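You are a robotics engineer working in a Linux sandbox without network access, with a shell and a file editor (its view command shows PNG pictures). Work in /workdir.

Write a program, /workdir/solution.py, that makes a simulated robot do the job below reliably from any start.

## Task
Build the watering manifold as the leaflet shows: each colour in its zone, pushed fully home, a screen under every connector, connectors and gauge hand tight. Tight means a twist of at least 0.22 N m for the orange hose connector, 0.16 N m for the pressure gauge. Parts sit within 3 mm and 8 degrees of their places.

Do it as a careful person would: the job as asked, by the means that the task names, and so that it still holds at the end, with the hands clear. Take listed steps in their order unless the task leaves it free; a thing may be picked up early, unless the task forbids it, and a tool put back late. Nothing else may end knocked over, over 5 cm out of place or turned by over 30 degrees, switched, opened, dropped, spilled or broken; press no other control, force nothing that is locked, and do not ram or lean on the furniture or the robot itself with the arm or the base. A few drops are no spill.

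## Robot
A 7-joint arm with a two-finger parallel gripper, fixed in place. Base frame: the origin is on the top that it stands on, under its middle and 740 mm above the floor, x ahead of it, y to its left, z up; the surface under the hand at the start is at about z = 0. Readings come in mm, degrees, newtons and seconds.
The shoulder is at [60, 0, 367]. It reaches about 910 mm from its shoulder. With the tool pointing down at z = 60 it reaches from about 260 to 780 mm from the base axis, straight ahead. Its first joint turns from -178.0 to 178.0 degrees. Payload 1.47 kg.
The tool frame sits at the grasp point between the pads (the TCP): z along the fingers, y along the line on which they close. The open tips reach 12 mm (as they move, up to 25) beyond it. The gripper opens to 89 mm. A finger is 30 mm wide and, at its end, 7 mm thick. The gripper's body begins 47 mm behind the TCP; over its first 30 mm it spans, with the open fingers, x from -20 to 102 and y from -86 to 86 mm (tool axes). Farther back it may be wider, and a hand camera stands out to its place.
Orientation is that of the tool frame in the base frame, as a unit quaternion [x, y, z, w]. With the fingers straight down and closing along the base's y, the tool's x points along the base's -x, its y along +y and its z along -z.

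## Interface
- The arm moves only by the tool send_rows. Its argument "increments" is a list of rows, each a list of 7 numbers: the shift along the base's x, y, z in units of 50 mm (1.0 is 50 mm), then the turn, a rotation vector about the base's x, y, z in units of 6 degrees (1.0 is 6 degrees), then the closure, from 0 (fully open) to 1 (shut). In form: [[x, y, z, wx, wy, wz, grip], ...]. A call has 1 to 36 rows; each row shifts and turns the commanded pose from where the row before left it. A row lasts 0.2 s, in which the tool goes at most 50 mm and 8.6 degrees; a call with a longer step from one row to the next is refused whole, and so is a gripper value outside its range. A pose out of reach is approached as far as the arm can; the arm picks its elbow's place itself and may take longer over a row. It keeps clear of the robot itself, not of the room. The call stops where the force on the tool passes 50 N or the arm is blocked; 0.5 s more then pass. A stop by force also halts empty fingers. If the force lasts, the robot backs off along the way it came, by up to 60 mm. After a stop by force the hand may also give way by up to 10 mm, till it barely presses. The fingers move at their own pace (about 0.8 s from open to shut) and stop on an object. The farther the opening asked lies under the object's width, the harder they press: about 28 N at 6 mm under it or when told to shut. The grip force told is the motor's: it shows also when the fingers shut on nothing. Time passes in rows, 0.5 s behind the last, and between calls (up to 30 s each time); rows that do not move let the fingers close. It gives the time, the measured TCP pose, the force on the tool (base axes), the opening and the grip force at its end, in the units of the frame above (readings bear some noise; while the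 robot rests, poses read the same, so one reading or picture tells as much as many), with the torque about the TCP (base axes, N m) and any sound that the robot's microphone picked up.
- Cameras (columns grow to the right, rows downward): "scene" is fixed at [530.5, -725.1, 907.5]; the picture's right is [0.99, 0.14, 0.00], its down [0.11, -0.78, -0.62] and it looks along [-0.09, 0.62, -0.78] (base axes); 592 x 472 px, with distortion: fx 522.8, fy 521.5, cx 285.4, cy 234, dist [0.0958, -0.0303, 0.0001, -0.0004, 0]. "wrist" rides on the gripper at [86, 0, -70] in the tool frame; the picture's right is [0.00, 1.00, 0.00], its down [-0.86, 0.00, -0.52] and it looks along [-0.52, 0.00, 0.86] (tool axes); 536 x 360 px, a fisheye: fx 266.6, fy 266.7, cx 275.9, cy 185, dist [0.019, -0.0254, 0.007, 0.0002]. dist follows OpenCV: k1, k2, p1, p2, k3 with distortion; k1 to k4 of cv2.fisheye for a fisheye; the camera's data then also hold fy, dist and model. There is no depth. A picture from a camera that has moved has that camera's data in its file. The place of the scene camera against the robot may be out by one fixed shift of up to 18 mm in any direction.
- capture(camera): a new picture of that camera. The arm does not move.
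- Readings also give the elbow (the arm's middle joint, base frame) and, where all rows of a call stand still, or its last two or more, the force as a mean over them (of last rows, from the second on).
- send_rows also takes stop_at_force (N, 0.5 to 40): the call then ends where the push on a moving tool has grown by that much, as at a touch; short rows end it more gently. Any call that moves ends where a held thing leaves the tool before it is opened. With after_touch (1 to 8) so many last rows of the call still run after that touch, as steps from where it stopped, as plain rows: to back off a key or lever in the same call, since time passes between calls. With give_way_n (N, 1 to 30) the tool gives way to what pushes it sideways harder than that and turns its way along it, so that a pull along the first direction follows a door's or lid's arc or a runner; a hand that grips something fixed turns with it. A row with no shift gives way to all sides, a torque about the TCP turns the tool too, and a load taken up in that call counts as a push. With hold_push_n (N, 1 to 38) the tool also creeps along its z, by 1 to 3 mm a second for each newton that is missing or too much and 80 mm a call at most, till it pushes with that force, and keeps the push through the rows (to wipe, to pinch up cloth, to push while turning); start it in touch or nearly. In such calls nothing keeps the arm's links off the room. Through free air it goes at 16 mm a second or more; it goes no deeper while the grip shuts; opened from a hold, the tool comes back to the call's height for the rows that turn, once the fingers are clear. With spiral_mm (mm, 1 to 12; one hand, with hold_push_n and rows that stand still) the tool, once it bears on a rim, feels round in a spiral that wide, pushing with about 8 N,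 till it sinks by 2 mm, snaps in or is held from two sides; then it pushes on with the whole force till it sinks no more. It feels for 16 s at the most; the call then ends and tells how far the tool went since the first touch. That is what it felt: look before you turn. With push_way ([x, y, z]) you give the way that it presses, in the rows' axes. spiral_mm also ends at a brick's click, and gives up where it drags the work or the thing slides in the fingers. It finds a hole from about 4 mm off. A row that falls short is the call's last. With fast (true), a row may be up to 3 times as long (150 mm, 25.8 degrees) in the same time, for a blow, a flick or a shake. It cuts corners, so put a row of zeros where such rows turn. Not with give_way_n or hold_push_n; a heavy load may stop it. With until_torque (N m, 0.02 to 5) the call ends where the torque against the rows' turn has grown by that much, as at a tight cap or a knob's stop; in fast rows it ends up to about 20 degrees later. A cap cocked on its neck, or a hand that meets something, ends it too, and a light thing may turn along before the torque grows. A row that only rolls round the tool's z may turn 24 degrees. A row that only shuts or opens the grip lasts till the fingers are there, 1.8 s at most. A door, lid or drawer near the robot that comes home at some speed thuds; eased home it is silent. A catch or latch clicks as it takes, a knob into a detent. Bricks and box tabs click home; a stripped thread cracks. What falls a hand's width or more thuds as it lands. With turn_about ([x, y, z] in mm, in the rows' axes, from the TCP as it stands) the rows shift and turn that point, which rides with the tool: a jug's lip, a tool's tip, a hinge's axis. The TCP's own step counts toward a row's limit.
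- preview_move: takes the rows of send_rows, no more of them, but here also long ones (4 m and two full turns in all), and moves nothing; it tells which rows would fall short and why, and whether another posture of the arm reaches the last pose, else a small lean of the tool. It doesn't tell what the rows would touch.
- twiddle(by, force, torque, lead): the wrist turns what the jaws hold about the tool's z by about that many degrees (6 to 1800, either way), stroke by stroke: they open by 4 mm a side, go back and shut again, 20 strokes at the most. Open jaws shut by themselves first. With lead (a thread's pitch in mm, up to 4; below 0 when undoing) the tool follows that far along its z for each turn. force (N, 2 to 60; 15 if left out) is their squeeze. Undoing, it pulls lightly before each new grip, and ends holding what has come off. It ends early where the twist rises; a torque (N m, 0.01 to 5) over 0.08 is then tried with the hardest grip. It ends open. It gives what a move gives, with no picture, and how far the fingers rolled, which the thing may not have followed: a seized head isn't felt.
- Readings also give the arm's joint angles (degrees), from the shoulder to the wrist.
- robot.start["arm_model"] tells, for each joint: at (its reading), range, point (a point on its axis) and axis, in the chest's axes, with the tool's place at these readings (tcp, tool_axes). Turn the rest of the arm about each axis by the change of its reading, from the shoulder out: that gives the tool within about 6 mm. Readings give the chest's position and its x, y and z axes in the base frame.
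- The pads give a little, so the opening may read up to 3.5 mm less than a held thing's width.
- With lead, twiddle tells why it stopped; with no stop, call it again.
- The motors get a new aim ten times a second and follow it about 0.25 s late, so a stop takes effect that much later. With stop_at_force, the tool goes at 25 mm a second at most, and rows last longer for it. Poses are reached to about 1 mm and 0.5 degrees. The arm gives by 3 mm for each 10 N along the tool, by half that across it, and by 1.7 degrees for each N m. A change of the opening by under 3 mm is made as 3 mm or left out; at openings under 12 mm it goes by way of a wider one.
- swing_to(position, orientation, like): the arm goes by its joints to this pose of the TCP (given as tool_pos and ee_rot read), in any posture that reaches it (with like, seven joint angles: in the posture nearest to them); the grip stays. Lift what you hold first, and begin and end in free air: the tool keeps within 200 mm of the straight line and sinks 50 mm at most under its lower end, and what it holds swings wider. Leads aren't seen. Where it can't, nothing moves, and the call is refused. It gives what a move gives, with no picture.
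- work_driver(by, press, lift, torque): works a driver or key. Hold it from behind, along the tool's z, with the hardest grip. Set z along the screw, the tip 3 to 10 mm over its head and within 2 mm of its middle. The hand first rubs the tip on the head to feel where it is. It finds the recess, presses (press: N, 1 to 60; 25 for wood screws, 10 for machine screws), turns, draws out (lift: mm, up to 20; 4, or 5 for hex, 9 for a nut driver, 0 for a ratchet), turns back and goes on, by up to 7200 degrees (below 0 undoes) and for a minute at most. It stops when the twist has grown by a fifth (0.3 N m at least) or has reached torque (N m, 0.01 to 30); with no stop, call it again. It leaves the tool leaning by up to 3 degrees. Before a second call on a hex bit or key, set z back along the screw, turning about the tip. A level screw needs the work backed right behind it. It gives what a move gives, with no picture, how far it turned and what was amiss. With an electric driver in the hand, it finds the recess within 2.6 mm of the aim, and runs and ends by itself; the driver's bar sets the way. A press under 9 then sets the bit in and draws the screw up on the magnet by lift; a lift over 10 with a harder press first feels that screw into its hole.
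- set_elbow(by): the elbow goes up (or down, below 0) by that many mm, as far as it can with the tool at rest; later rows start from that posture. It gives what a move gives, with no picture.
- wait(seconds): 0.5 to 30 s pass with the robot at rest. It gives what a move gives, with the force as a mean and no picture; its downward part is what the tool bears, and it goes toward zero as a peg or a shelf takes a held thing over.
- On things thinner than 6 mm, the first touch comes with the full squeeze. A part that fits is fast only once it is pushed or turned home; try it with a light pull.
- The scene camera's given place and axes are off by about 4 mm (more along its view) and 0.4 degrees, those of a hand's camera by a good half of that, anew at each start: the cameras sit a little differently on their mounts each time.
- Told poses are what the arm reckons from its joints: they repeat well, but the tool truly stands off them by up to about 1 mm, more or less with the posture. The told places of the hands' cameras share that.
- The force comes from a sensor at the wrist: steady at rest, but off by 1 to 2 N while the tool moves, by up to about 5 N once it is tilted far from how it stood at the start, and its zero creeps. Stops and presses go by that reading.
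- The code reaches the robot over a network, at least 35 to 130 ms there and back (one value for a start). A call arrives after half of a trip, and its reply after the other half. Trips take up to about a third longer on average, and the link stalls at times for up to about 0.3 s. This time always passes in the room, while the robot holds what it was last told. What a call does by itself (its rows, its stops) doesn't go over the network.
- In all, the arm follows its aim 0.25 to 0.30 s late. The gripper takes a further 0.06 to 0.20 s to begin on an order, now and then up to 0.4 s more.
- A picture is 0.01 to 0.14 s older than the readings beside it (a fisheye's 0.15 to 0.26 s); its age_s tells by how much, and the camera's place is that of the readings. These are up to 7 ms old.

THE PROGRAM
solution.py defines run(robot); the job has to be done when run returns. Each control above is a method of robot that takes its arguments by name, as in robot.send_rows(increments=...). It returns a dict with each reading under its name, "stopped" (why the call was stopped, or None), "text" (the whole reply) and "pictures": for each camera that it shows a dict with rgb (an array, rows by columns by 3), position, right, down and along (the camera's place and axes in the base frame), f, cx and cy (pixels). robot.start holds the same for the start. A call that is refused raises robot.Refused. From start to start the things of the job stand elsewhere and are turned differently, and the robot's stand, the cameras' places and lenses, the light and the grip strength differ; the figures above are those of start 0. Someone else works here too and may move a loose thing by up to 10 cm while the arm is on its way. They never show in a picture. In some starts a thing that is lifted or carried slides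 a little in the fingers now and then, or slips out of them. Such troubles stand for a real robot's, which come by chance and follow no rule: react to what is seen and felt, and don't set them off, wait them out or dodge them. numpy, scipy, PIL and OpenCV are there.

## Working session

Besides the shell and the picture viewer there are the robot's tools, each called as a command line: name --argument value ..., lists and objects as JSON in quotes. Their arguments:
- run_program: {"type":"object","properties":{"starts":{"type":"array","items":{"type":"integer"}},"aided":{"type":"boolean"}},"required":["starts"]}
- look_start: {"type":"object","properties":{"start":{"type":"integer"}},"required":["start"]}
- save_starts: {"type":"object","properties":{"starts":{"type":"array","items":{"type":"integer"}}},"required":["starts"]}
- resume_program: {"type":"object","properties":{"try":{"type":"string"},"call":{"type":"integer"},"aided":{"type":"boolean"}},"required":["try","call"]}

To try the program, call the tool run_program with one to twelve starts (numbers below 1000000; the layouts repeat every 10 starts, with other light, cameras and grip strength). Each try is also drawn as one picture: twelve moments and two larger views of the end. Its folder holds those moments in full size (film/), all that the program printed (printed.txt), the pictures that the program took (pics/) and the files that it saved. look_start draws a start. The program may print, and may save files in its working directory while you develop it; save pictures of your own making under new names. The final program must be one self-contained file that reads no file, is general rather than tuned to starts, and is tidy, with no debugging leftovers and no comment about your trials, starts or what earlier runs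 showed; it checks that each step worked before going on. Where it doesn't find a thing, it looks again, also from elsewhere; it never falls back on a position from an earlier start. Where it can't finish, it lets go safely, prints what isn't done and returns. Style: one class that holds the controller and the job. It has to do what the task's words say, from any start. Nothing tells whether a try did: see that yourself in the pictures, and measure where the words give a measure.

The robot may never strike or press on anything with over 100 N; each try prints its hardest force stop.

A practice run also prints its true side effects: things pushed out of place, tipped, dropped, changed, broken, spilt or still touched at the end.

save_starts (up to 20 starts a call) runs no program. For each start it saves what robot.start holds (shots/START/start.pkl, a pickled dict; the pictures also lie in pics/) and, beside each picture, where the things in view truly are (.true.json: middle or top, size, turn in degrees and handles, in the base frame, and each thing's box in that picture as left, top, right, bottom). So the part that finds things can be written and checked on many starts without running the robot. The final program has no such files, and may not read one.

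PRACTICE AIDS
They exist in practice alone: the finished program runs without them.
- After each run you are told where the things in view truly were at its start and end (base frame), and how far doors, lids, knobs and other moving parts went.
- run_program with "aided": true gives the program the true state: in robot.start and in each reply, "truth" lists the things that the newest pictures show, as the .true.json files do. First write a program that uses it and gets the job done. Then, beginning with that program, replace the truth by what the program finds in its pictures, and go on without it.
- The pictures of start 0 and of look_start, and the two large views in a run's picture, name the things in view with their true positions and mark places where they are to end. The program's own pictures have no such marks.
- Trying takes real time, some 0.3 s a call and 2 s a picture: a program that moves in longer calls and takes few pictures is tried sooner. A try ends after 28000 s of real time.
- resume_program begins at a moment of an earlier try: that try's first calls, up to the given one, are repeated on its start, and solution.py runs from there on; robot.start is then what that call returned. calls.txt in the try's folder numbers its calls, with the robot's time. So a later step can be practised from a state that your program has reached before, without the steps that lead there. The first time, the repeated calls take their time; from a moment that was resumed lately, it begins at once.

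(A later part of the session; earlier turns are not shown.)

```bash
cd /workdir && cat src/00_head.py src/05_const.py src/08_init.py src/10_arm.py src/20_move.py
```

```text
"""Builds the three-zone watering manifold: gauge and risers, valves, screens, connectors.

Lengths are in mm and angles in degrees. A pose is a 4 x 4 matrix in the base frame.
A part's own z axis runs from its lower end to its upper end, as it is to be fitted;
a valve's x axis points to its handle. The manifold's frame lies on the table under
its middle: x from zone 1 to the gauge, y away from the labels, z up.
"""
from types import SimpleNamespace

import cv2
import numpy as np
from scipy.optimize import least_squares
from scipy.sparse.csgraph import dijkstra
from scipy.spatial.transform import Rotation

X, Y, Z = np.eye(3)


def unit(v):
    v = np.asarray(v, float)
    return v / np.maximum(np.linalg.norm(v, axis=-1, keepdims=True), 1e-9)


def shift(x=0.0, y=0.0, z=0.0):
    """The pose of a shift; arrays give arrays of poses, here and below."""
    place = np.stack(np.broadcast_arrays(x, y, z), -1)
    pose = np.zeros(place.shape[:-1] + (4, 4)) + np.eye(4)
    pose[..., :3, 3] = place
    return pose


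def turn(axis, degrees=1.0):
    spin = np.asarray(axis, float) * np.asarray(degrees, float)[..., None]
    pose = np.zeros(spin.shape[:-1] + (4, 4)) + np.eye(4)
    pose[..., :3, :3] = Rotation.from_rotvec(spin.reshape(-1, 3), degrees=True).as_matrix().reshape(spin.shape + (3,))
    return pose


def moved(pose, centre, twists):
    """A pose after shifts, and turns about a centre, given as (..., 6)."""
    twists = np.asarray(twists, float)
    return shift(*np.moveaxis(centre + twists[..., :3], -1, 0)) @ turn(twists[..., 3:]) @ shift(*-centre) @ pose


def apply(pose, points):
    points = np.asarray(points, float)
    return points @ np.swapaxes(pose[..., :3, :3], -1, -2) + (pose[..., :3, 3] if points.ndim == 1 else pose[..., None, :3, 3])


def inverse(pose):
    return np.linalg.inv(pose)


def angle(a, b):
    return np.degrees(np.arccos(np.clip(np.sum(unit(a) * unit(b), axis=-1), -1, 1)))


def heading(v):
    return np.degrees(np.arctan2(v[1], v[0]))


def wrap(degrees):
    return (degrees + 180) % 360 - 180


def grid(*ranges):
    """All combinations of the values, as one flat array for each range."""
    return [a.ravel() for a in np.meshgrid(*ranges, indexing="ij")]


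def hand(place, azimuth, lean=0.0):
    """Tool pose at a place: fingers down, or leaning to point along the azimuth, the camera behind them."""
    return shift(*place) @ turn(Z, azimuth) @ turn(Y, 180 - np.asarray(lean))


class Setback(Exception):
    """A step did not work out; it may be tried again."""


class Builder:
    """The controller and the job."""

    FULL_GAP = 88.8
    # Balls that enclose the arm's links with all joints at zero: link, centre from the chest, radius.
    ARM_BALLS = [(1, 60, 0, -90, 60), (1, 60, 0, -10, 62),
                 (2, 60, 70, 10, 65), (2, 60, 65, 100, 65), (2, 60, 30, 180, 70), (3, 80, 5, 260, 65),
                 (4, 112, 20, 293, 60), (4, 112, -70, 293, 62), (4, 45, -70, 365, 65), (4, 35, 0, 385, 58),
                 (4, 35, 0, 445, 54), (5, 35, -5, 495, 52), (5, 35, -60, 565, 42), (5, 35, -48, 635, 52),
                 (5, 35, 15, 635, 52), (6, -41, 0, 632, 52), (6, -41, 0, 685, 46)]
    # The same for the gripper's body and its camera, in the tool frame.
    HAND_BALLS = [(0, 0, -170, 46), (0, -12, -135, 41), (0, 12, -135, 41), (2, -22, -100, 37), (2, 22, -100, 37),
                  (4, -32, -66, 26), (4, 0, -66, 26), (4, 32, -66, 26), (-36, 0, -88, 24), (-36, 0, -104, 24),
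                  (92, 0, -76, 24), (66, 0, -96, 13), (48, 0, -110, 13)]

    PORTS = (-120, -40, 40, 120)  # x of the three zones and of the gauge's port
    RIM = 72.0  # height of their mouths
    LABEL_Y, LABEL_Z = -36.0, 15.2
    LEAFLET_LEAN = 26.8
    BENCH = ((-240, 50), (-240, -200), (0, -210), (210, -200), (210, 50), (0, 60))  # spots to look at
    RISERS = {"white": 62, "grey": 76, "purple": 90}  # with their lengths, in the order of the zones
    # How far each part goes into what is under it: when home, while in the fingers, and at the least before it is let go or turned.
    FITS = {"riser": SimpleNamespace(home=19, held=17, least=11), "valve": SimpleNamespace(home=19, held=15, least=10),
            "screen": SimpleNamespace(home=15.8, held=8, least=5), "connector": SimpleNamespace(home=12.7, held=10, least=3),
            "gauge": SimpleNamespace(home=10.5, held=8, least=1.2)}
    # The parts that are screwed on: the twist that counts as tight, and the most turns that it can take to seat them.
    THREADS = {"gauge": SimpleNamespace(tight=0.16, turns=7), "connector": SimpleNamespace(tight=0.22, turns=4)}
    VALVES = ("red", "blue", "green")
    # Strong colours: hue, its tolerance and least strength, in the plane of log(R/G) and log(B/G).
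    HUES = {"red": (-10, 22, 0.4), "orange": (-53, 16, 0.52), "green": (-144, 30, 0.28),
            "blue": (132, 25, 0.33), "purple": (57, 28, 0.22)}
    COLOURS = (*HUES, "white", "grey", "black", "dark", "wood", None)

    def __init__(self, robot):
        self.robot, self.random = robot, np.random.default_rng(0)
        self.learn_arm()
        self.learn_shapes()
        self.loose, self.fitted = [], []
        self.held = self.in_hand = self.width = None  # the part in the fingers, its pose in the tool frame, its width
        self.retreat = None  # where the hand draws back to, while it is among things
        self.heard = ""
        self.note(robot.start)
        self.aim, self.closure = self.pose.copy(), float(np.clip(1 - self.gap / self.FULL_GAP, 0, 1))
        self.camera = inverse(self.pose) @ self.view(robot.start["pictures"]["wrist"]).told
        self.mount = np.eye(4)  # how the hand's camera truly sits, against its told place
        self.manifold = self.leaflet = None

    # ---------------------------------------------------------------- the arm's geometry

    def learn_arm(self):
        """Takes the joints' axes, and the tool's pose, back to where all joints read zero."""
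        model = self.robot.start["arm_model"]
        chest = shift(*self.robot.start["chest position"])
        points, axes = apply(chest, model["point"]), unit(model["axis"])
        tool = shift(*apply(chest, model["tcp"]))
        tool[:3, :3] = Rotation.from_matrix(np.array(model["tool_axes"]).T).as_matrix()
        for j in range(6, -1, -1):
            undo = shift(*points[j]) @ turn(axes[j], -model["at"][j]) @ shift(*-points[j])
            points[j:], axes[j:], tool = apply(undo, points[j:]), axes[j:] @ undo[:3, :3].T, undo @ tool
        self.joint_points, self.joint_axes, self.tool_at_zero = points, axes, tool
        self.low, self.high = np.array(model["range"], float).T
        balls = np.array(self.ARM_BALLS, float)
        self.ball_link, self.ball_radius = balls[:, 0].astype(int) - 1, balls[:, 4]
        self.ball_centre = apply(chest, balls[:, 1:4])

    def links(self, joints):
        """For postures (n, 7): how each link has moved (n, 7, 4, 4), and the tool's poses."""
        a = np.radians(joints)[:, :, None, None]
        cross = np.cross(np.eye(3), self.joint_axes[:, None, :])
        moves = np.zeros((len(joints), 7, 4, 4))
        moves[..., :3, :3] = np.eye(3) + np.sin(a) * cross + (1 - np.cos(a)) * (cross @ cross)
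        moves[..., :3, 3] = self.joint_points - (moves[..., :3, :3] @ self.joint_points[..., None])[..., 0]
        moves[..., 3, 3] = 1
        for j in range(1, 7):
            moves[:, j] = moves[:, j - 1] @ moves[:, j]
        return moves, moves[:, 6] @ self.tool_at_zero

    def jacobian(self, moves, tools):
        """The tool's shift (in units of 300 mm) and turn for a turn of each joint."""
        axes = (moves[..., :3, :3] @ self.joint_axes[..., None])[..., 0]
        points = (moves[..., :3, :3] @ self.joint_points[..., None])[..., 0] + moves[..., :3, 3]
        return np.concatenate([np.cross(axes, tools[:, None, :3, 3] - points) / 300, axes], 2).transpose(0, 2, 1)

    def solve(self, poses, seeds, steps=40, settle=True):
        """Postures near the seeds that reach the poses, and which of them do."""
        joints = np.array(seeds, float)
        middle, half = (self.low + self.high) / 2, (self.high - self.low) / 2
        for step in range(steps + 1):
            moves, tools = self.links(joints)
            error = np.hstack([(poses[:, :3, 3] - tools[:, :3, 3]) / 300,
                               Rotation.from_matrix(poses[:, :3, :3] @ tools[:, :3, :3].transpose(0, 2, 1)).as_rotvec()])
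            if step == steps:
                return joints, np.abs(error).max(1) < 1e-3
            jac = self.jacobian(moves, tools)
            drift = -0.25 * ((joints - middle) / half) ** 7 * (settle and step < steps - 6)
            error = error / np.maximum(1, 2 * np.linalg.norm(error, axis=1, keepdims=True))
            wanted = error[..., None] - jac @ drift[..., None]
            change = jac.transpose(0, 2, 1) @ np.linalg.solve(jac @ jac.transpose(0, 2, 1) + 1e-3 * np.eye(6), wanted)
            change = np.degrees(change[..., 0] + drift)
            change /= np.maximum(1, np.abs(change).max(1, keepdims=True) / 30)
            joints = np.clip(joints + change, self.low + 2, self.high - 2)

    def spare_reach(self, tools):
        """How much longer the arm is than it has to be for each pose of the tool."""
        shoulder, elbow, wrist = self.joint_points[[1, 3, 5]]
        aside, _, behind = apply(inverse(self.tool_at_zero), wrist)
        x, y, z = np.moveaxis(((shoulder - tools[..., None, :3, 3]) @ tools[..., :3, :3])[..., 0, :], -1, 0)
        return np.linalg.norm(elbow - shoulder) + np.linalg.norm(wrist - elbow) - np.hypot(np.hypot(x, y) - abs(aside), z - behind)

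    @staticmethod
    def tip(gap):
        """How far the fingertips reach beyond the TCP at an opening."""
        return np.sqrt(55 ** 2 - (gap / 2 - 9) ** 2) - 29.9

    def finger_balls(self, gap):
        """Balls that fill the two fingers and their knuckles, in the tool frame."""
        tip, side = self.tip(gap), gap / 2
        balls = [(x, side + r, tip - back, r) for back, r in ((3.5, 3.5), (11, 4), (20, 4.5), (30, 5.5))
                 for x in np.linspace(r - 15, 15 - r, 4)]
        balls += [(x, side + out, tip - 1, 1) for x in (-14, 14) for out in (1, 6)]
        balls += [(x, side + out, tip - back, 11) for out, back in ((14, 44), (27, 60)) for x in (-5, 5)]
        balls += [(0, (side + 61) / 2 + 8, (tip - 152) / 2, 16)]
        balls = np.array(balls, float)
        return np.vstack([balls, balls * [1, -1, 1, 1]])

    @staticmethod
    def solid(pose, half, radius=0.0):
        """A box about a pose, widened by a radius around its z axis: so also a cylinder."""
        return np.r_[inverse(pose)[:3].ravel(), half, radius]

    @staticmethod
    def distance(centres, radii, solids, most=60.0):
        """Least distance, up to a most, of sets of balls (n, m, 3) from the solids, for each set."""
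        def gaps(points, solid):
            place = solid[:12].reshape(3, 4)
            out = np.abs(place[:, :3] @ points + place[:, 3:]) - solid[12:15, None]
            wide = np.hypot(np.maximum(out[0], 0), np.maximum(out[1], 0)) + np.minimum(np.maximum(out[0], out[1]), 0)
            wide -= solid[15]
            return np.hypot(np.maximum(wide, 0), np.maximum(out[2], 0)) + np.minimum(np.maximum(wide, out[2]), 0)

        centres, nearest = centres.astype(np.float32), np.full(len(centres), most)
        middles = centres.mean(1)
        spans = (np.linalg.norm(centres - middles[:, None], axis=2) + radii).max(1)
        for solid in np.asarray(solids, np.float32):
            near = gaps(middles.T, solid) - spans < nearest
            if near.any():
                apart = gaps(centres[near].reshape(-1, 3).T, solid).reshape(near.sum(), -1) - radii
                nearest[near] = np.minimum(nearest[near], apart.min(1))
        return nearest

    def hand_room(self, poses, balls, solids, most=60.0):
        """Least distance from the solids of balls that ride with the tool, at each pose."""
        groups = np.sign(balls[:, 1]) * (balls[:, 3] < 12) * (1 + (balls[:, 3] > 6))
        rooms = [self.distance(apply(poses.reshape(-1, 4, 4), balls[groups == k, :3]), balls[groups == k, 3], solids, most)
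                 for k in np.unique(groups)]
        return np.min(rooms, 0).reshape(poses.shape[:-2])

    def arm_balls(self, joints):
        """The centres of the arm's balls, and the tool's pose, in each posture."""
        moves, tools = self.links(joints)
        moves = moves[:, self.ball_link]
        return (moves[..., :3, :3] @ self.ball_centre[..., None])[..., 0] + moves[..., :3, 3], tools

    def arm_room(self, joints, solids):
        """Least distance of the arm from the solids and from itself, in each posture."""
        arm, tools = self.arm_balls(joints)
        room = self.distance(arm[:, 3:], self.ball_radius[3:], solids)
        body = np.array(self.HAND_BALLS + [(0, -50, -30, 30), (0, 50, -30, 30)], float)
        centres = apply(tools, body[:, :3])
        for far, radii, near in ((centres, body[:, 3], slice(0, 12)), (arm[:, 12:], self.ball_radius[12:], slice(0, 5))):
            apart = np.linalg.norm(far[:, :, None] - arm[:, None, near], axis=3) - radii[:, None] - self.ball_radius[near]
            room = np.minimum(room, apart.min((1, 2)) + 10)
        return room


    # ---------------------------------------------------------------- moving

    def note(self, reply):
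        """Keeps the readings of a reply."""
        self.reply = reply
        self.pose = shift(*reply["tool_pos"])
        self.pose[:3, :3] = Rotation.from_quat(reply["ee_rot"]).as_matrix()
        self.joints = np.array(reply["joint angles"], float)
        self.force = np.array(reply["contact_force"], float)
        self.twist = reply["torque"][2]
        self.gap = reply["finger_gap"]
        self.heard += str(reply.get("heard", ""))
        if self.held is not None and (self.gap < 4 or "left the tool" in str(reply["stopped"])):
            kind, self.held, self.aim = self.held.kind, None, self.pose.copy()
            raise Setback(f"the {kind} slipped out of the fingers")
        return reply

    def send(self, rows, **options):
        """Sends rows of (shift in mm, turn in degrees); tells why they were stopped, if they were."""
        rows = np.asarray(rows, float).reshape(-1, 6)
        for first in range(0, len(rows), 36):
            part = rows[first:first + 36]
            increments = [[*(row[:3] / 50).tolist(), *(row[3:] / 6).tolist(), self.closure] for row in part]
            reply = self.note(self.robot.send_rows(increments=increments, **options))
            for row in part:
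                place = self.aim[:3, 3] + row[:3]
                self.aim = turn(row[3:]) @ self.aim
                self.aim[:3, 3] = place
            if reply["stopped"] or options.keys() - {"stop_at_force"} or np.abs(self.aim - self.pose).max() > 4:
                self.aim = self.pose.copy()
            if reply["stopped"]:
                return reply["stopped"]
        return None

    @staticmethod
    def between(start, end):
        """The shift and turn from one pose to another."""
        spin = Rotation.from_matrix(end[:3, :3] @ start[:3, :3].T).as_rotvec(degrees=True)
        return np.r_[end[:3, 3] - start[:3, 3], spin]

    def line(self, *poses, step=35.0, **options):
        """Straight moves through the poses."""
        rows, last = [], self.aim
        for pose in poses:
            change = self.between(last, pose)
            count = int(max(np.linalg.norm(change[:3]) / step, np.linalg.norm(change[3:]) / min(7.5, step))) + 1
            rows += [change / count] * count
            last = pose
        return self.send(rows, **options)

    def glide(self, *poses, step=35.0):
        """Straight moves through free air."""
        stopped = self.line(*poses, step=step)
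        if stopped:
            raise Setback(stopped)

    def trim(self, pose):
        """Takes up what the arm is left short of a pose that it was sent to."""
        for _ in range(2):
            change = self.between(self.pose, pose)
            if np.linalg.norm(change[:3]) < 0.45 and np.linalg.norm(change[3:]) < 0.35:
                break
            self.send([np.clip(change, -4, 4)])
        self.aim = pose

    def open_to(self, gap):
        closure = float(np.clip(1 - gap / self.FULL_GAP, 0, 1))
        if closure != self.closure:
            self.closure = closure
            self.send(np.zeros((3, 6)))

    def riding(self, gap=None):
        """Balls for all that rides with the tool: body, fingers and the held part."""
        balls = [self.HAND_BALLS, self.finger_balls(self.gap if gap is None else gap)]
        if self.held is not None and gap is None:
            balls.append(self.part_balls(self.held.kind, self.in_hand))
        return np.vstack(balls)

    def follow(self, joints, ways):
        """The postures (n, m, 7) that the arm goes through along ways of poses (n, m, 4, 4), and which work."""
        track, good = [], np.ones(len(joints), bool)
        for k in range(ways.shape[1]):
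            ahead, reached = self.solve(ways[:, k], joints, steps=6, settle=False)
            good &= reached & (np.abs(ahead - joints).max(1) < 25)
            joints = ahead
            track.append(joints)
        return np.stack(track, 1), good

    def strain(self, joints):
        """How awkward postures are: near the joints' limits, near a singularity, or twisted."""
        margin = np.minimum(joints - self.low, self.high - joints)
        least = np.linalg.svd(self.jacobian(*self.links(joints)), compute_uv=False)[:, -1]
        return ((np.maximum(0, 30 - margin) / 12) ** 2).sum(1) + (np.maximum(0, 0.25 - least) / 0.09) ** 2 \
            + (joints[:, 2] / 80) ** 2 + (joints[:, 4] / 130) ** 4 + (np.minimum(0, joints[:, 1] + 30) / 40) ** 2

    def choose(self, ways, costs, start=None, count=40):
        """Of ways (n, m, 4, 4) that suit the hand, the one that suits the arm best: cost, index, first posture."""
        start = self.joints if start is None else start
        solids, best = self.solids(), None
        order = np.argsort(costs)
        order = order[np.isfinite(np.asarray(costs)[order])]
        for first in range(0, min(len(order), 12 * count), count):
            if best is not None and best[0] < costs[order[first]] + 2.5:
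                break
            index = np.repeat(order[first:first + count], 12)
            wrist = ways[index, 0, :3, 3] - 250 * ways[index, 0, :3, 2] - self.joint_points[0]
            seeds = self.random.normal([0, 10, 0, 115, 0, 45, 0], [10, 20, 30, 20, 55, 45, 90], (len(index), 7))
            seeds[:, 0] += heading(wrist.T) - 0.7 * seeds[:, 2]
            seeds[::12] = start
            joints, good = self.solve(ways[index, 0], np.clip(seeds, self.low + 15, self.high - 15))
            index, joints = index[good], joints[good]
            if not len(index):
                continue
            track, good = self.follow(joints, ways[index])
            flat = track.reshape(-1, 7)
            room = self.arm_room(flat, solids).reshape(len(index), -1).min(1)
            total = np.asarray(costs)[index] + self.strain(flat).reshape(len(index), -1).max(1) \
                + (np.maximum(0, 50 - room) / 20) ** 2 + np.linalg.norm(joints - start, axis=1) / 200
            total[~good | (room < 10)] = np.inf
            k = np.argmin(total)
            if np.isfinite(total[k]) and (best is None or total[k] < best[0]):
                best = total[k], index[k], joints[k]
        return best

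    def go(self, ways, costs):
        """Swings to the start of the best of the ways, and returns that way."""
        best = self.choose(ways, costs)
        if best is None:
            raise Setback("the arm cannot get there")
        self.travel(best[2])
        return ways[best[1]]

    def route(self, goal):
        """Postures to swing through on the way to a goal, clear of all that is known."""
        solids, balls = self.solids(), self.riding()

        def room(joints):
            return np.minimum(self.arm_room(joints, solids), self.hand_room(self.links(joints)[1], balls, solids))

        ends = np.array([self.joints, goal])
        end_room, end_tools = room(ends), self.links(ends)[1]

        def clear(a, b):
            joints = a + np.linspace(0, 1, int(np.abs(b - a).max() / 3) + 3)[:, None] * (b - a)
            away = np.abs(joints[:, None] - ends).max(2)
            return np.all(room(joints) >= np.minimum(40, (end_room - 3 + 0.5 * away).min(1)))

        if clear(*ends):
            return [goal]
        lifted = np.array([shift(z=z) @ tool for z in (60, 130, 220) for tool in end_tools])
        lifted = self.solve(lifted, np.tile(ends, (3, 1)), steps=15)[0]
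        for spread in (15, 30, 55):
            picks = self.random.integers(0, 3, (2, 70))
            mix = self.random.random((70, 1))
            nodes = mix * lifted[2 * picks[0]] + (1 - mix) * lifted[2 * picks[1] + 1]
            nodes[20:] += self.random.normal(0, spread, (50, 7))
            nodes = np.clip(nodes, self.low + 22, self.high - 22)
            nodes = np.vstack([ends, lifted, nodes[(room(nodes) > 50) & (self.strain(nodes) < 8)]])
            cost = np.linalg.norm(nodes[:, None] - nodes, axis=2) + 30
            checked = {}
            for _ in range(400):
                length, before = dijkstra(cost, indices=1, return_predecessors=True)
                if not np.isfinite(length[0]):
                    break
                path = [0]
                while path[-1] != 1:
                    path.append(before[path[-1]])
                for a, b in zip(path, path[1:]):
                    if (a, b) not in checked:
                        checked[a, b] = checked[b, a] = clear(nodes[a], nodes[b])
                    if not checked[a, b]:
                        cost[a, b] = cost[b, a] = 0
                        break
                else:
                    return list(nodes[path[1:]])
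        raise Setback("no clear way for the arm")

    def travel(self, goal):
        """Swings the arm to a posture, and plans anew if it ends up in another one."""
        for _ in range(5):
            if all(self.swing_in_legs(posture) for posture in self.route(goal)):
                return
        raise Setback("the arm does not take the planned posture")

    def swing_in_legs(self, posture, depth=0):
        """Goes straight in the joints, in legs over which the tool neither bows out nor sinks far."""
        start, share = self.joints, np.linspace(0, 1, 9)[:, None]
        path = self.links(start + share * (posture - start))[1][:, :3, 3]
        bow = np.linalg.norm(path - path[0] - share * (path[-1] - path[0]), axis=1).max()
        sink = min(path[0, 2], path[-1, 2]) - path[:, 2].min()
        if np.abs(posture - start).max() < 110 and bow < 120 and sink < 25:
            try:
                return self.swing(posture)
            except self.robot.Refused:
                pass
        return depth < 4 and all(self.swing_in_legs(part, depth + 1) for part in ((start + posture) / 2, posture))

    def swing(self, posture):
        tool = self.links(posture[None])[1][0]
        reply = self.note(self.robot.swing_to(position=tool[:3, 3].tolist(), like=posture.tolist(),
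                                              orientation=Rotation.from_matrix(tool[:3, :3]).as_quat().tolist()))
        self.aim = self.pose.copy() if reply["stopped"] else tool
        if reply["stopped"]:
            raise Setback(reply["stopped"])
        return np.abs(self.joints - posture).max() < 20
```

```bash
cd /workdir && cat src/25_shapes.py src/30_see.py
```

```text
    # ---------------------------------------------------------------- the things

    def shape(self, colour, height, bodies, grips, tilts, rolls=(0,)):
        """A kind of thing made of round bodies, each with the x of its axis and a profile.

        A profile runs from the middle below, up the wall, to the middle on top, as (radius, height,
        colour of the next stretch). Grips are stretches (from, to, radius) that the pads can hold.
        The thing can rest at each of the tilts, rolled about its axis by any of the rolls.
        """
        skin, cylinders, profiles = [], [], []
        for x, profile in bodies:
            corners = np.array([p[:2] for p in profile], float)
            colours = np.array([self.COLOURS.index(p[2]) for p in profile[:-1]])
            normals = unit(np.diff(corners, axis=0))[:, ::-1] * [1, -1]
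            profiles.append(SimpleNamespace(x=x, corners=corners, colours=colours, normals=normals))
            for a, b, (out, up), paint in zip(corners, corners[1:], normals, colours):
                area = np.pi * (a[0] + b[0]) * np.linalg.norm(b - a)
                count = max(int(area / (1.1 * corners[:, 0].max() + 6)), 8)
                r, s = (a + (np.arange(count)[:, None] + 0.5) / count * (b - a)).T
                cos, sin = np.cos(2.39996 * np.arange(count)), np.sin(2.39996 * np.arange(count))
                skin.append(np.stack(np.broadcast_arrays(x + r * cos, r * sin, s, out * cos, out * sin, up,
                                                         area * r / r.sum(), paint), 1))
                steps = np.linspace(a, b, int(abs(b[0] - a[0]) / 2) + 2) if b[1] > a[1] else []
                cylinders += [(x, p[1], q[1], max(p[0], q[0])) for p, q in zip(steps, steps[1:])]
        skin = np.vstack(skin)
        main = profiles[0]
        return SimpleNamespace(points=skin[:, :3], normals=skin[:, 3:6], areas=skin[:, 6], colours=skin[:, 7].astype(int),
                               colour=self.COLOURS.index(colour), height=height, profiles=profiles, cylinders=cylinders, grips=grips, tilts=tilts, rolls=rolls,
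                               length=main.corners[-1, 1], radius=main.corners[:, 0].max(),
                               middle=np.average(skin[:, :3], 0, skin[:, 6]) * Z)

    def learn_shapes(self):
        shapes = self.shapes = {}
        for c, length in self.RISERS.items():
            tube = [(0, 0, None), (10.7, 0, c), (13.2, 0, c), (13.2, length, c), (10.7, length, None), (0, length, None)]
            shapes[c + " riser"] = self.shape(c, 13, [(0, tube)], [(0, length, 13.3)], (90, 0))
        for c in self.VALVES:
            body = [(0, 0, None), (14.3, 0, c), (16.8, 0, c), (16.8, 19, c), (19.3, 26.7, c), (19.3, 40.3, c),
                    (14.4, 52.3, c), (12.7, 52.3, c), (12.7, 65.8, c), (9, 65.8, None), (0, 65.8, None)]
            handle = [(0, 18.3, "black"), (4.7, 18.3, "black"), (4.7, 50.4, "black"), (0, 50.4, None)]
            shapes[c + " valve"] = self.shape(c, 18, [(0, body), (29.5, handle)], [(0, 19, 16.8), (25, 42, 19.4), (53, 66, 13)],
                                              (90, 0, 180), (60, 100, 140, 180, 220, 260, 300))
        c = "orange"
        nut = [(0, 0, None), (13, 0, c), (15.8, 0, c), (16.5, 1, c), (16.5, 15.4, c), (9.9, 17.3, c), (9.9, 22.2, c),
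               (7.7, 22.2, c), (7.7, 39, c), (6.8, 40.1, c), (4.2, 40.1, None), (0, 40.1, None)]
        shapes["connector"] = self.shape(c, 15, [(0, nut)], [(0, 15.5, 17.3), (23, 40, 8)], (0, 90, 111, 180))
        cone = [(0, 0, None), (3.6, 0, None), (7.7, 15.8, "red"), (12.2, 15.8, "red"), (12.2, 18.2, "red"),
                (7, 18.2, "black"), (0, 18.2, None)]
        shapes["screen"] = self.shape("red", 17, [(0, cone)], [(13, 18, 12.4), (2, 11, 6.5)], (0, 61, 180))
        c = "dark"
        case = [(0, 0, None), (6.5, 0, None), (6.5, 11, None), (8, 11, None), (8, 22.2, c), (23.7, 22.2, c), (23.7, 38, c),
                (24.9, 39, c), (24.9, 42.5, c), (22.9, 42.5, "white"), (0, 42.5, None)]
        shapes["gauge"] = self.shape(c, 30, [(0, case)], [(22, 42.5, 24.7)], (0, 52, 90, 180))

    def rest(self, shape, tilt, roll=0.0):
        """The pose of a thing that rests at a tilt with its middle over the origin."""
        pose = turn(Y, tilt) @ turn(Z, roll) @ shift(*-shape.middle)
        return shift(z=-self.lowest(shape, pose)) @ pose

    @staticmethod
    def lowest(shape, pose):
        level = np.hypot(pose[2, 0], pose[2, 1])
        return min((pose[2, 3] + pose[2, 0] * p.x + pose[2, 2] * p.corners[:, 1] - level * p.corners[:, 0]).min()
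                   for p in shape.profiles)

    def part_solids(self, kind, pose):
        return [self.solid(pose @ shift(x, 0, (low + high) / 2), (0, 0, (high - low) / 2), radius)
                for x, low, high, radius in self.shapes[kind].cylinders]

    def part_balls(self, kind, pose):
        """Balls that fill a part."""
        return np.array([[*apply(pose, (x, 0, s)), radius] for x, low, high, radius in self.shapes[kind].cylinders
                         for s in np.linspace(low, high, int((high - low) / radius) + 3)[1:-1]])

    def fixtures(self):
        """What stands on the bench besides the parts and may hide them, as solids."""
        at, solid = self.manifold, self.solid
        things = [solid(at @ shift(z=35) @ turn(Y, 90), (0, 0, 187), 18.5)]
        things += [solid(at @ shift(x, 0, self.RIM / 2), (0, 0, self.RIM / 2), 17.5) for x in self.PORTS]
        things += [solid(at @ shift(x, self.LABEL_Y, 14), (31, 11, 1.2)) for x in self.PORTS]
        things += [solid(at @ shift(x, -120, 12.5), (0, 0, 12.5), 10.5) for x in (-100, -50, 0, 80)]
        leaflet = (at @ shift(0, 131), 240) if self.leaflet is None else (self.leaflet, 212)
        for foot, half in (leaflet, (at @ shift(-760, 150), 245)):  # the leaflet, and a chart like it
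            things.append(solid(foot @ turn(X, -self.LEAFLET_LEAN) @ shift(0, 3, 148), (half, 4, 150)))
            things.append(solid(foot @ shift(0, 100), (half, 96, 3)))
        return things + self.stand()

    def stand(self):
        """The robot's own plate, pedestal, pole and column."""
        return [self.solid(shift(0, 52, 85), (137, 185, 16)), self.solid(shift(z=35), (0, 0, 35), 135),
                self.solid(shift(-90, 180, 500), (0, 0, 500), 40), self.solid(shift(60, 0, 170), (0, 0, 70), 60)]

    def solids(self, *without):
        """All that the arm keeps clear of: table, wall, boards, tubes, what lies off the table, fixtures and parts."""
        if self.manifold is None:
            return self.stand() + [self.solid(shift(z=-500), (3e3, 3e3, 700))]
        at, solid = self.manifold, self.solid
        things = [solid(at @ shift(z=-500), (3e3, 3e3, 500)), solid(at @ shift(0, 850), (3e3, 500, 3e3)),
                  solid(at @ shift(0, 0, 7.5), (186, 51, 7.5)), solid(at @ shift(0, -120, 3), (136, 26, 3)),
                  solid(at @ shift(-390, 22, 6), (53, 175, 7)), solid(at @ shift(-770, 0, 38), (295, 150, 38)),
                  solid(at @ shift(1295), (1e3, 1e3, 2)), solid(at @ shift(1420), (1e3, 1e3, 45))]
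        for part in self.loose + self.fitted:
            if not any(part is other for other in without):
                things += self.part_solids(part.kind, part.pose)
        return things + self.fixtures()

    # ---------------------------------------------------------------- seeing

    def view(self, picture, mount=np.eye(4)):
        """A picture with its camera, and for each colour how surely (-1 to 1) each pixel has it."""
        told = shift(*picture["position"])
        told[:3, :3] = Rotation.from_matrix(np.array([picture[k] for k in ("right", "down", "along")]).T).as_matrix()
        rgb = np.asarray(picture["rgb"], np.float32)[..., :3]
        log = np.log(cv2.GaussianBlur(rgb, (0, 0), 0.6) + 8)
        tint = np.dstack([log[..., 0] - log[..., 1], log[..., 2] - log[..., 1], log.mean(2)])
        wood = np.array([0.16, -0.28, 4.95])
        for within in (0.15, 0.1, 0.07, 0.07):
            like = tint[::3, ::3][(np.linalg.norm(tint[::3, ::3, :2] - wood[:2], axis=2) < within) & (tint[::3, ::3, 2] > 4)]
            wood = np.median(like, 0) if len(like) > 300 else wood
        u, v, light = np.moveaxis(tint - (wood - [0.15, -0.28, 0]).astype(np.float32), 2, 0)
        strength, hue = np.hypot(u, v), np.degrees(np.arctan2(v, u))
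        maps = [np.minimum((strength - least) / 0.1, (within - np.abs(wrap(hue - centre))) / 6)
                for centre, within, least in self.HUES.values()]
        plain = (0.18 - strength) / 0.05
        black = np.maximum(np.minimum(plain, (-0.5 - light) / 0.15), np.minimum((-0.85 - light) / 0.15, (0.45 - strength) / 0.1))
        maps += [np.minimum(plain, (light + 0.25) / 0.2), np.minimum(plain, (0.52 - np.abs(light + 0.47)) / 0.15),
                 black, np.maximum(black, np.minimum((0.3 - strength) / 0.05, (-0.15 - light) / 0.15)),
                 (0.17 - np.hypot(u - 0.17, v + 0.33)) / 0.05, np.zeros_like(u)]
        colours = np.clip(maps, -1, 1)
        colours[:, [0, -1]] = colours[:, :, [0, -1]] = 0
        return SimpleNamespace(rgb=rgb, colours=colours, told=told, pose=told @ mount, lens=picture,
                               hidden=np.pad(np.zeros(np.subtract(u.shape, 2), bool), 1, constant_values=True))

    def look(self):
        """A picture from the hand at rest."""
        self.note(self.robot.wait(seconds=0.5))
        view = self.view(self.robot.capture(camera="wrist")["pictures"]["wrist"], self.mount)
        view.tool, view.gap, view.joints = self.pose, self.gap, self.joints
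        return view

    @staticmethod
    def project(view, points):
        lens, k = view.lens, view.lens["dist"]
        q = (points - view.pose[:3, 3]) @ view.pose[:3, :3]
        r = np.hypot(q[..., 0], q[..., 1]) + 1e-9
        off_axis = np.arctan2(r, q[..., 2])
        if lens["model"] == "fisheye":
            t, k = np.minimum(off_axis, 1.5), k[::-1]
        else:
            t, k = np.tan(np.minimum(off_axis, 0.85)), [k[4], k[1], k[0]]
        return q[..., :2] * (t * np.polyval([*k, 1], t * t) / r)[..., None] * [lens["f"], lens["fy"]] + [lens["cx"], lens["cy"]]

    @staticmethod
    def cells(view, pixels):
        """The rows and columns of pixels, kept inside the picture."""
        height, width = view.hidden.shape
        return np.clip(pixels[..., 1] + 0.5, 0, height - 1).astype(int), np.clip(pixels[..., 0] + 0.5, 0, width - 1).astype(int)

    def hide(self, view, bench=True):
        """Leaves out of a view the robot and, with bench, all but the bare table and the loose parts."""
        around = np.radians(np.arange(0, 360, 15))
        ring = np.stack([np.cos(around), np.sin(around), 0 * around], 1)
        square = np.clip(ring * np.sqrt(2), -1, 1)
        arm = np.c_[self.arm_balls(view.joints[None])[0][0], self.ball_radius][:12]
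        fingers = np.vstack([self.finger_balls(view.gap), self.HAND_BALLS[5:8]])
        mask = np.zeros(view.hidden.shape, np.uint8)
        outlines = []
        if bench:
            for margin, height in ((0, 0), (45, 20)):
                table = apply(self.manifold, square * [328 + margin, 365 + margin, 0] + [-38, -68, height])
                mask = cv2.fillPoly(np.ones_like(mask), [self.project(view, table).round().astype(np.int32)], 0)
                view.colours[len(self.HUES):, mask > 0] = 0  # the floor and the tubes are grey and white too
            for solid in self.fixtures() + [s for part in self.fitted for s in self.part_solids(part.kind, part.pose)]:
                points = square * solid[12:15] + ring * solid[15] + np.linspace(-1, 1, 7)[:, None, None] * solid[14] * Z
                outlines.append(apply(inverse(np.r_[solid[:12], 0, 0, 0, 1].reshape(4, 4)), points.reshape(-1, 3)))
        for *centre, radius in np.vstack([arm, np.c_[apply(view.tool, fingers[:, :3]), fingers[:, 3] + 2]]):
            outlines.append(centre + radius * np.vstack([ring, ring[:, [2, 0, 1]], ring[:, [1, 2, 0]]]))
        for points in outlines:
            if angle(points - view.pose[:3, 3], view.pose[:3, 2]).min() < 75:
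                cv2.fillConvexPoly(mask, cv2.convexHull(self.project(view, points).round().astype(np.int32)), 1)
        view.hidden |= cv2.dilate(mask, np.ones((3, 3))).astype(bool) | (view.rgb.max(2) < 4)
        view.colours[:, view.hidden] = 0
        return view

    def cover(self, shape, poses, views):
        """For each pose: the area over which the views show the thing's colours less that over
        which they show others, and the area in sight."""
        shown = in_sight = 0
        points = shape.points
        for view in views:
            rays = unit((view.pose[:3, 3] - poses[:, None, :3, 3]) @ poses[:, :3, :3] - points)
            areas = np.maximum((rays * shape.normals).sum(2), 0) * shape.areas
            for body in shape.profiles if len(shape.profiles) > 1 else []:  # one body may hide the other
                along = ((body.x * X - points) * rays)[..., :2].sum(2) / (1.0001 - rays[..., 2] ** 2)
                areas[(along > 0) & self.within(body, points + along[..., None] * rays, -0.5)] = 0
            rows, columns = self.cells(view, self.project(view, apply(poses, points)))
            shown += (areas * view.colours[shape.colours, rows, columns]).sum(1)
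            in_sight += (areas * ~view.hidden[rows, columns] * (shape.colours < len(self.COLOURS) - 1)).sum(1)
        return shown / len(views), in_sight / len(views)

    def search(self, shape, poses, views, freedoms):
        """The pose that suits the views best, by trying the poses and ever smaller moves of the best."""
        for scale in (1, 0.7, 0.45, 0.3, 0.15, 0.08):
            best = poses[np.argsort(-self.cover(shape, poses, views)[0])[:2 + int(6 * scale)]]
            poses = [moved(pose, apply(pose, shape.middle), self.random.normal(0, scale, (22, len(freedoms(pose)))) @ freedoms(pose))
                     for pose in best]
            poses = np.vstack([best, *poses])
        return poses[np.argmax(self.cover(shape, poses, views)[0])]

    def likeness(self, shape, pose, views):
        """How well (1 at best) the views show the thing there, and no more of its colour around it."""
        shown, area = self.cover(shape, pose[None], views)
        spill = []
        for view in views:
            inner, outer = (cv2.fillConvexPoly(np.zeros(view.hidden.shape, np.uint8), cv2.convexHull(
                self.project(view, apply(pose, shape.points + grow * shape.normals)).round().astype(np.int32)), 1)
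                for grow in (2.5, 10))
            spill += [0, *view.colours[shape.colour][(outer > inner) & ~view.hidden].clip(0)]
        return float(shown[0] / (area[0] + shape.areas.sum() / 60) - 1.5 * np.mean(spill))

    @staticmethod
    def within(body, points, margin):
        return np.hypot(points[..., 0] - body.x, points[..., 1]) < np.interp(points[..., 2], *body.corners.T[::-1], -99, -99) + margin

    def outline(self, shape, eye):
        """Points on the edges of a thing as seen from an eye in its frame, the edges' directions and colours."""
        found = []
        for body in shape.profiles:
            ex, ey, ez = eye - body.x * X
            toward, away = np.arctan2(ey, ex), np.hypot(ex, ey)
            for k, ((r, s), (out, up), colour) in enumerate(zip(body.corners, body.normals, body.colours)):
                if r > 0:  # the ring between two stretches, where they part in colour or one faces away
                    around = np.linspace(0, 2 * np.pi, int(2.5 * r) + 8, endpoint=False)
                    before, after = (n[0] * (away * np.cos(around - toward) - r) + n[1] * (ez - s) > 0 for n in body.normals[k - 1:k + 1])
                    keep = (before != after) | (before & (colour != body.colours[k - 1]))
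                    colours = np.where(before & after, min(colour, body.colours[k - 1]), np.where(after, colour, body.colours[k - 1]))
                    cos, sin = np.cos(around), np.sin(around)
                    found.append(np.stack(np.broadcast_arrays(body.x + r * cos, r * sin, s, -sin, cos, 0, colours), 1)[keep])
                rise = body.corners[k + 1] - body.corners[k]
                side = (r - up / out * (ez - s)) / (away + 1e-9) if out > 0.3 else 1
                if abs(side) < 1:  # the two lines along which the wall turns away
                    r, s = (body.corners[k] + np.linspace(0, 1, int(rise[1] / 2.5) + 3)[1:-1, None] * rise).T
                    for around in toward + np.arccos(side) * np.array([1, -1]):
                        cos, sin = np.cos(around), np.sin(around)
                        found.append(np.stack(np.broadcast_arrays(body.x + r * cos, r * sin, s, -up * cos, -up * sin, out, colour), 1))
        found = np.vstack(found)
        sight = found[:, None, :3] + unit(eye - found[:, None, :3]) * np.geomspace(1, 60, 14)[:, None]
        for body in shape.profiles:
            clear = ~self.within(body, sight, -0.3).any(1)
            found, sight = found[clear], sight[clear]
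        return found[:, :3], found[:, 3:6], found[:, 6].astype(int)

    def edges(self, view, points, directions, colours, reach, channels):
        """Looks across each point's edge for the steepest change: its pixel, the way across, and a weight."""
        pixels = self.project(view, points)
        across = unit(self.project(view, points + 0.1 * directions) - pixels)[:, ::-1] * [1, -1]
        steps = np.arange(-reach - 1.5, reach + 1.6, 0.5)
        strips = (pixels[:, None] + steps[:, None] * across[:, None]).astype(np.float32)
        values = cv2.remap(view.rgb, strips[..., 0], strips[..., 1], cv2.INTER_LINEAR) @ channels
        slope = np.linalg.norm(values[:, 4:] - values[:, :-4], axis=2)
        peaks = (slope[:, 1:-1] >= np.maximum(slope[:, :-2], slope[:, 2:])) * slope[:, 1:-1] * np.exp(-0.5 * (steps[3:-3] / reach) ** 2)
        best = peaks.argmax(1)
        before, top, after = (slope[np.arange(len(best)), best + k] for k in range(3))
        offset = steps[3:-3][best] + np.clip(0.25 * (after - before) / (2 * top - before - after + 1e-6), -0.3, 0.3)
        pixels = pixels + offset[:, None] * across
        beside = self.cells(view, pixels[:, None] + np.array([-2.5, -1.5, 1.5, 2.5])[:, None] * across[:, None])
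        valid = (view.colours[(colours[:, None], *beside)].max(1) > 0) & ~view.hidden[beside].any(1)
        return pixels, across, valid * np.clip((peaks.max(1) - 8) / 25, 0, 1)

    def adjust(self, pixels_of, edges, start, tolerance):
        """The parameters, each about 1 in size, that put the model's pixels on the edges found."""
        found, across, weight = (np.concatenate(column) for column in zip(*edges))

        def misfit(x):
            error = weight * ((pixels_of(x) - found) * across).sum(1) / tolerance
            return np.r_[0.6 * error / np.sqrt(1 + error ** 2 / 4), x]

        return least_squares(misfit, start, method="lm", x_scale=0.1, max_nfev=12 * len(start) + 12, xtol=1e-4).x

    def refine(self, shape, pose, views, freedoms):
        """Fits the thing's outline to the edges in the views, moving it by the freedoms (k, 6) alone."""
        centre, x = apply(pose, shape.middle), np.zeros(len(freedoms))
        channels = np.array([[0.2, 0.2, 0.2], [1, -1, 0], [0.5, 0.5, -1]], np.float32).T
        for reach in (4, 3, 2, 1.5):
            now = moved(pose, centre, x @ freedoms)
            lines = [self.outline(shape, apply(inverse(now), view.pose[:3, 3])) for view in views]
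            edges = [self.edges(view, apply(now, points), directions @ now[:3, :3].T, colours, reach, channels)
                     for view, (points, directions, colours) in zip(views, lines)]

            def pixels_of(x):
                trial = moved(pose, centre, x @ freedoms)
                return np.vstack([self.project(view, apply(trial, line[0])) for view, line in zip(views, lines)])

            x = self.adjust(pixels_of, edges, x, reach / 5)
        return moved(pose, centre, x @ freedoms)

    def peaks(self, views, colours, frame, reach, size, count):
        """Places on the level of a frame, within reach of its origin, where the views show most of the colours."""
        step = max(size / 4, reach / 300)
        along = np.arange(-reach, reach, step)
        points = apply(frame, np.stack([*grid(along, along), np.zeros(len(along) ** 2)], 1))
        total = weights = 0
        for view in views:
            cells = self.cells(view, self.project(view, points))
            weight = ~view.hidden[cells] / ((points - view.pose[:3, 3]) ** 2).sum(1) ** 2
            total += weight * view.colours[colours].max(0)[cells].clip(0)
            weights += weight
        share = cv2.GaussianBlur((total / (weights + 1e-20)).reshape(len(along), -1), (0, 0), size / step / 2)
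        top = ((share >= cv2.dilate(share, np.ones((9, 9)))) & (share > 0.08)).ravel()
        return points[top][np.argsort(-share.ravel()[top])[:count]]
```

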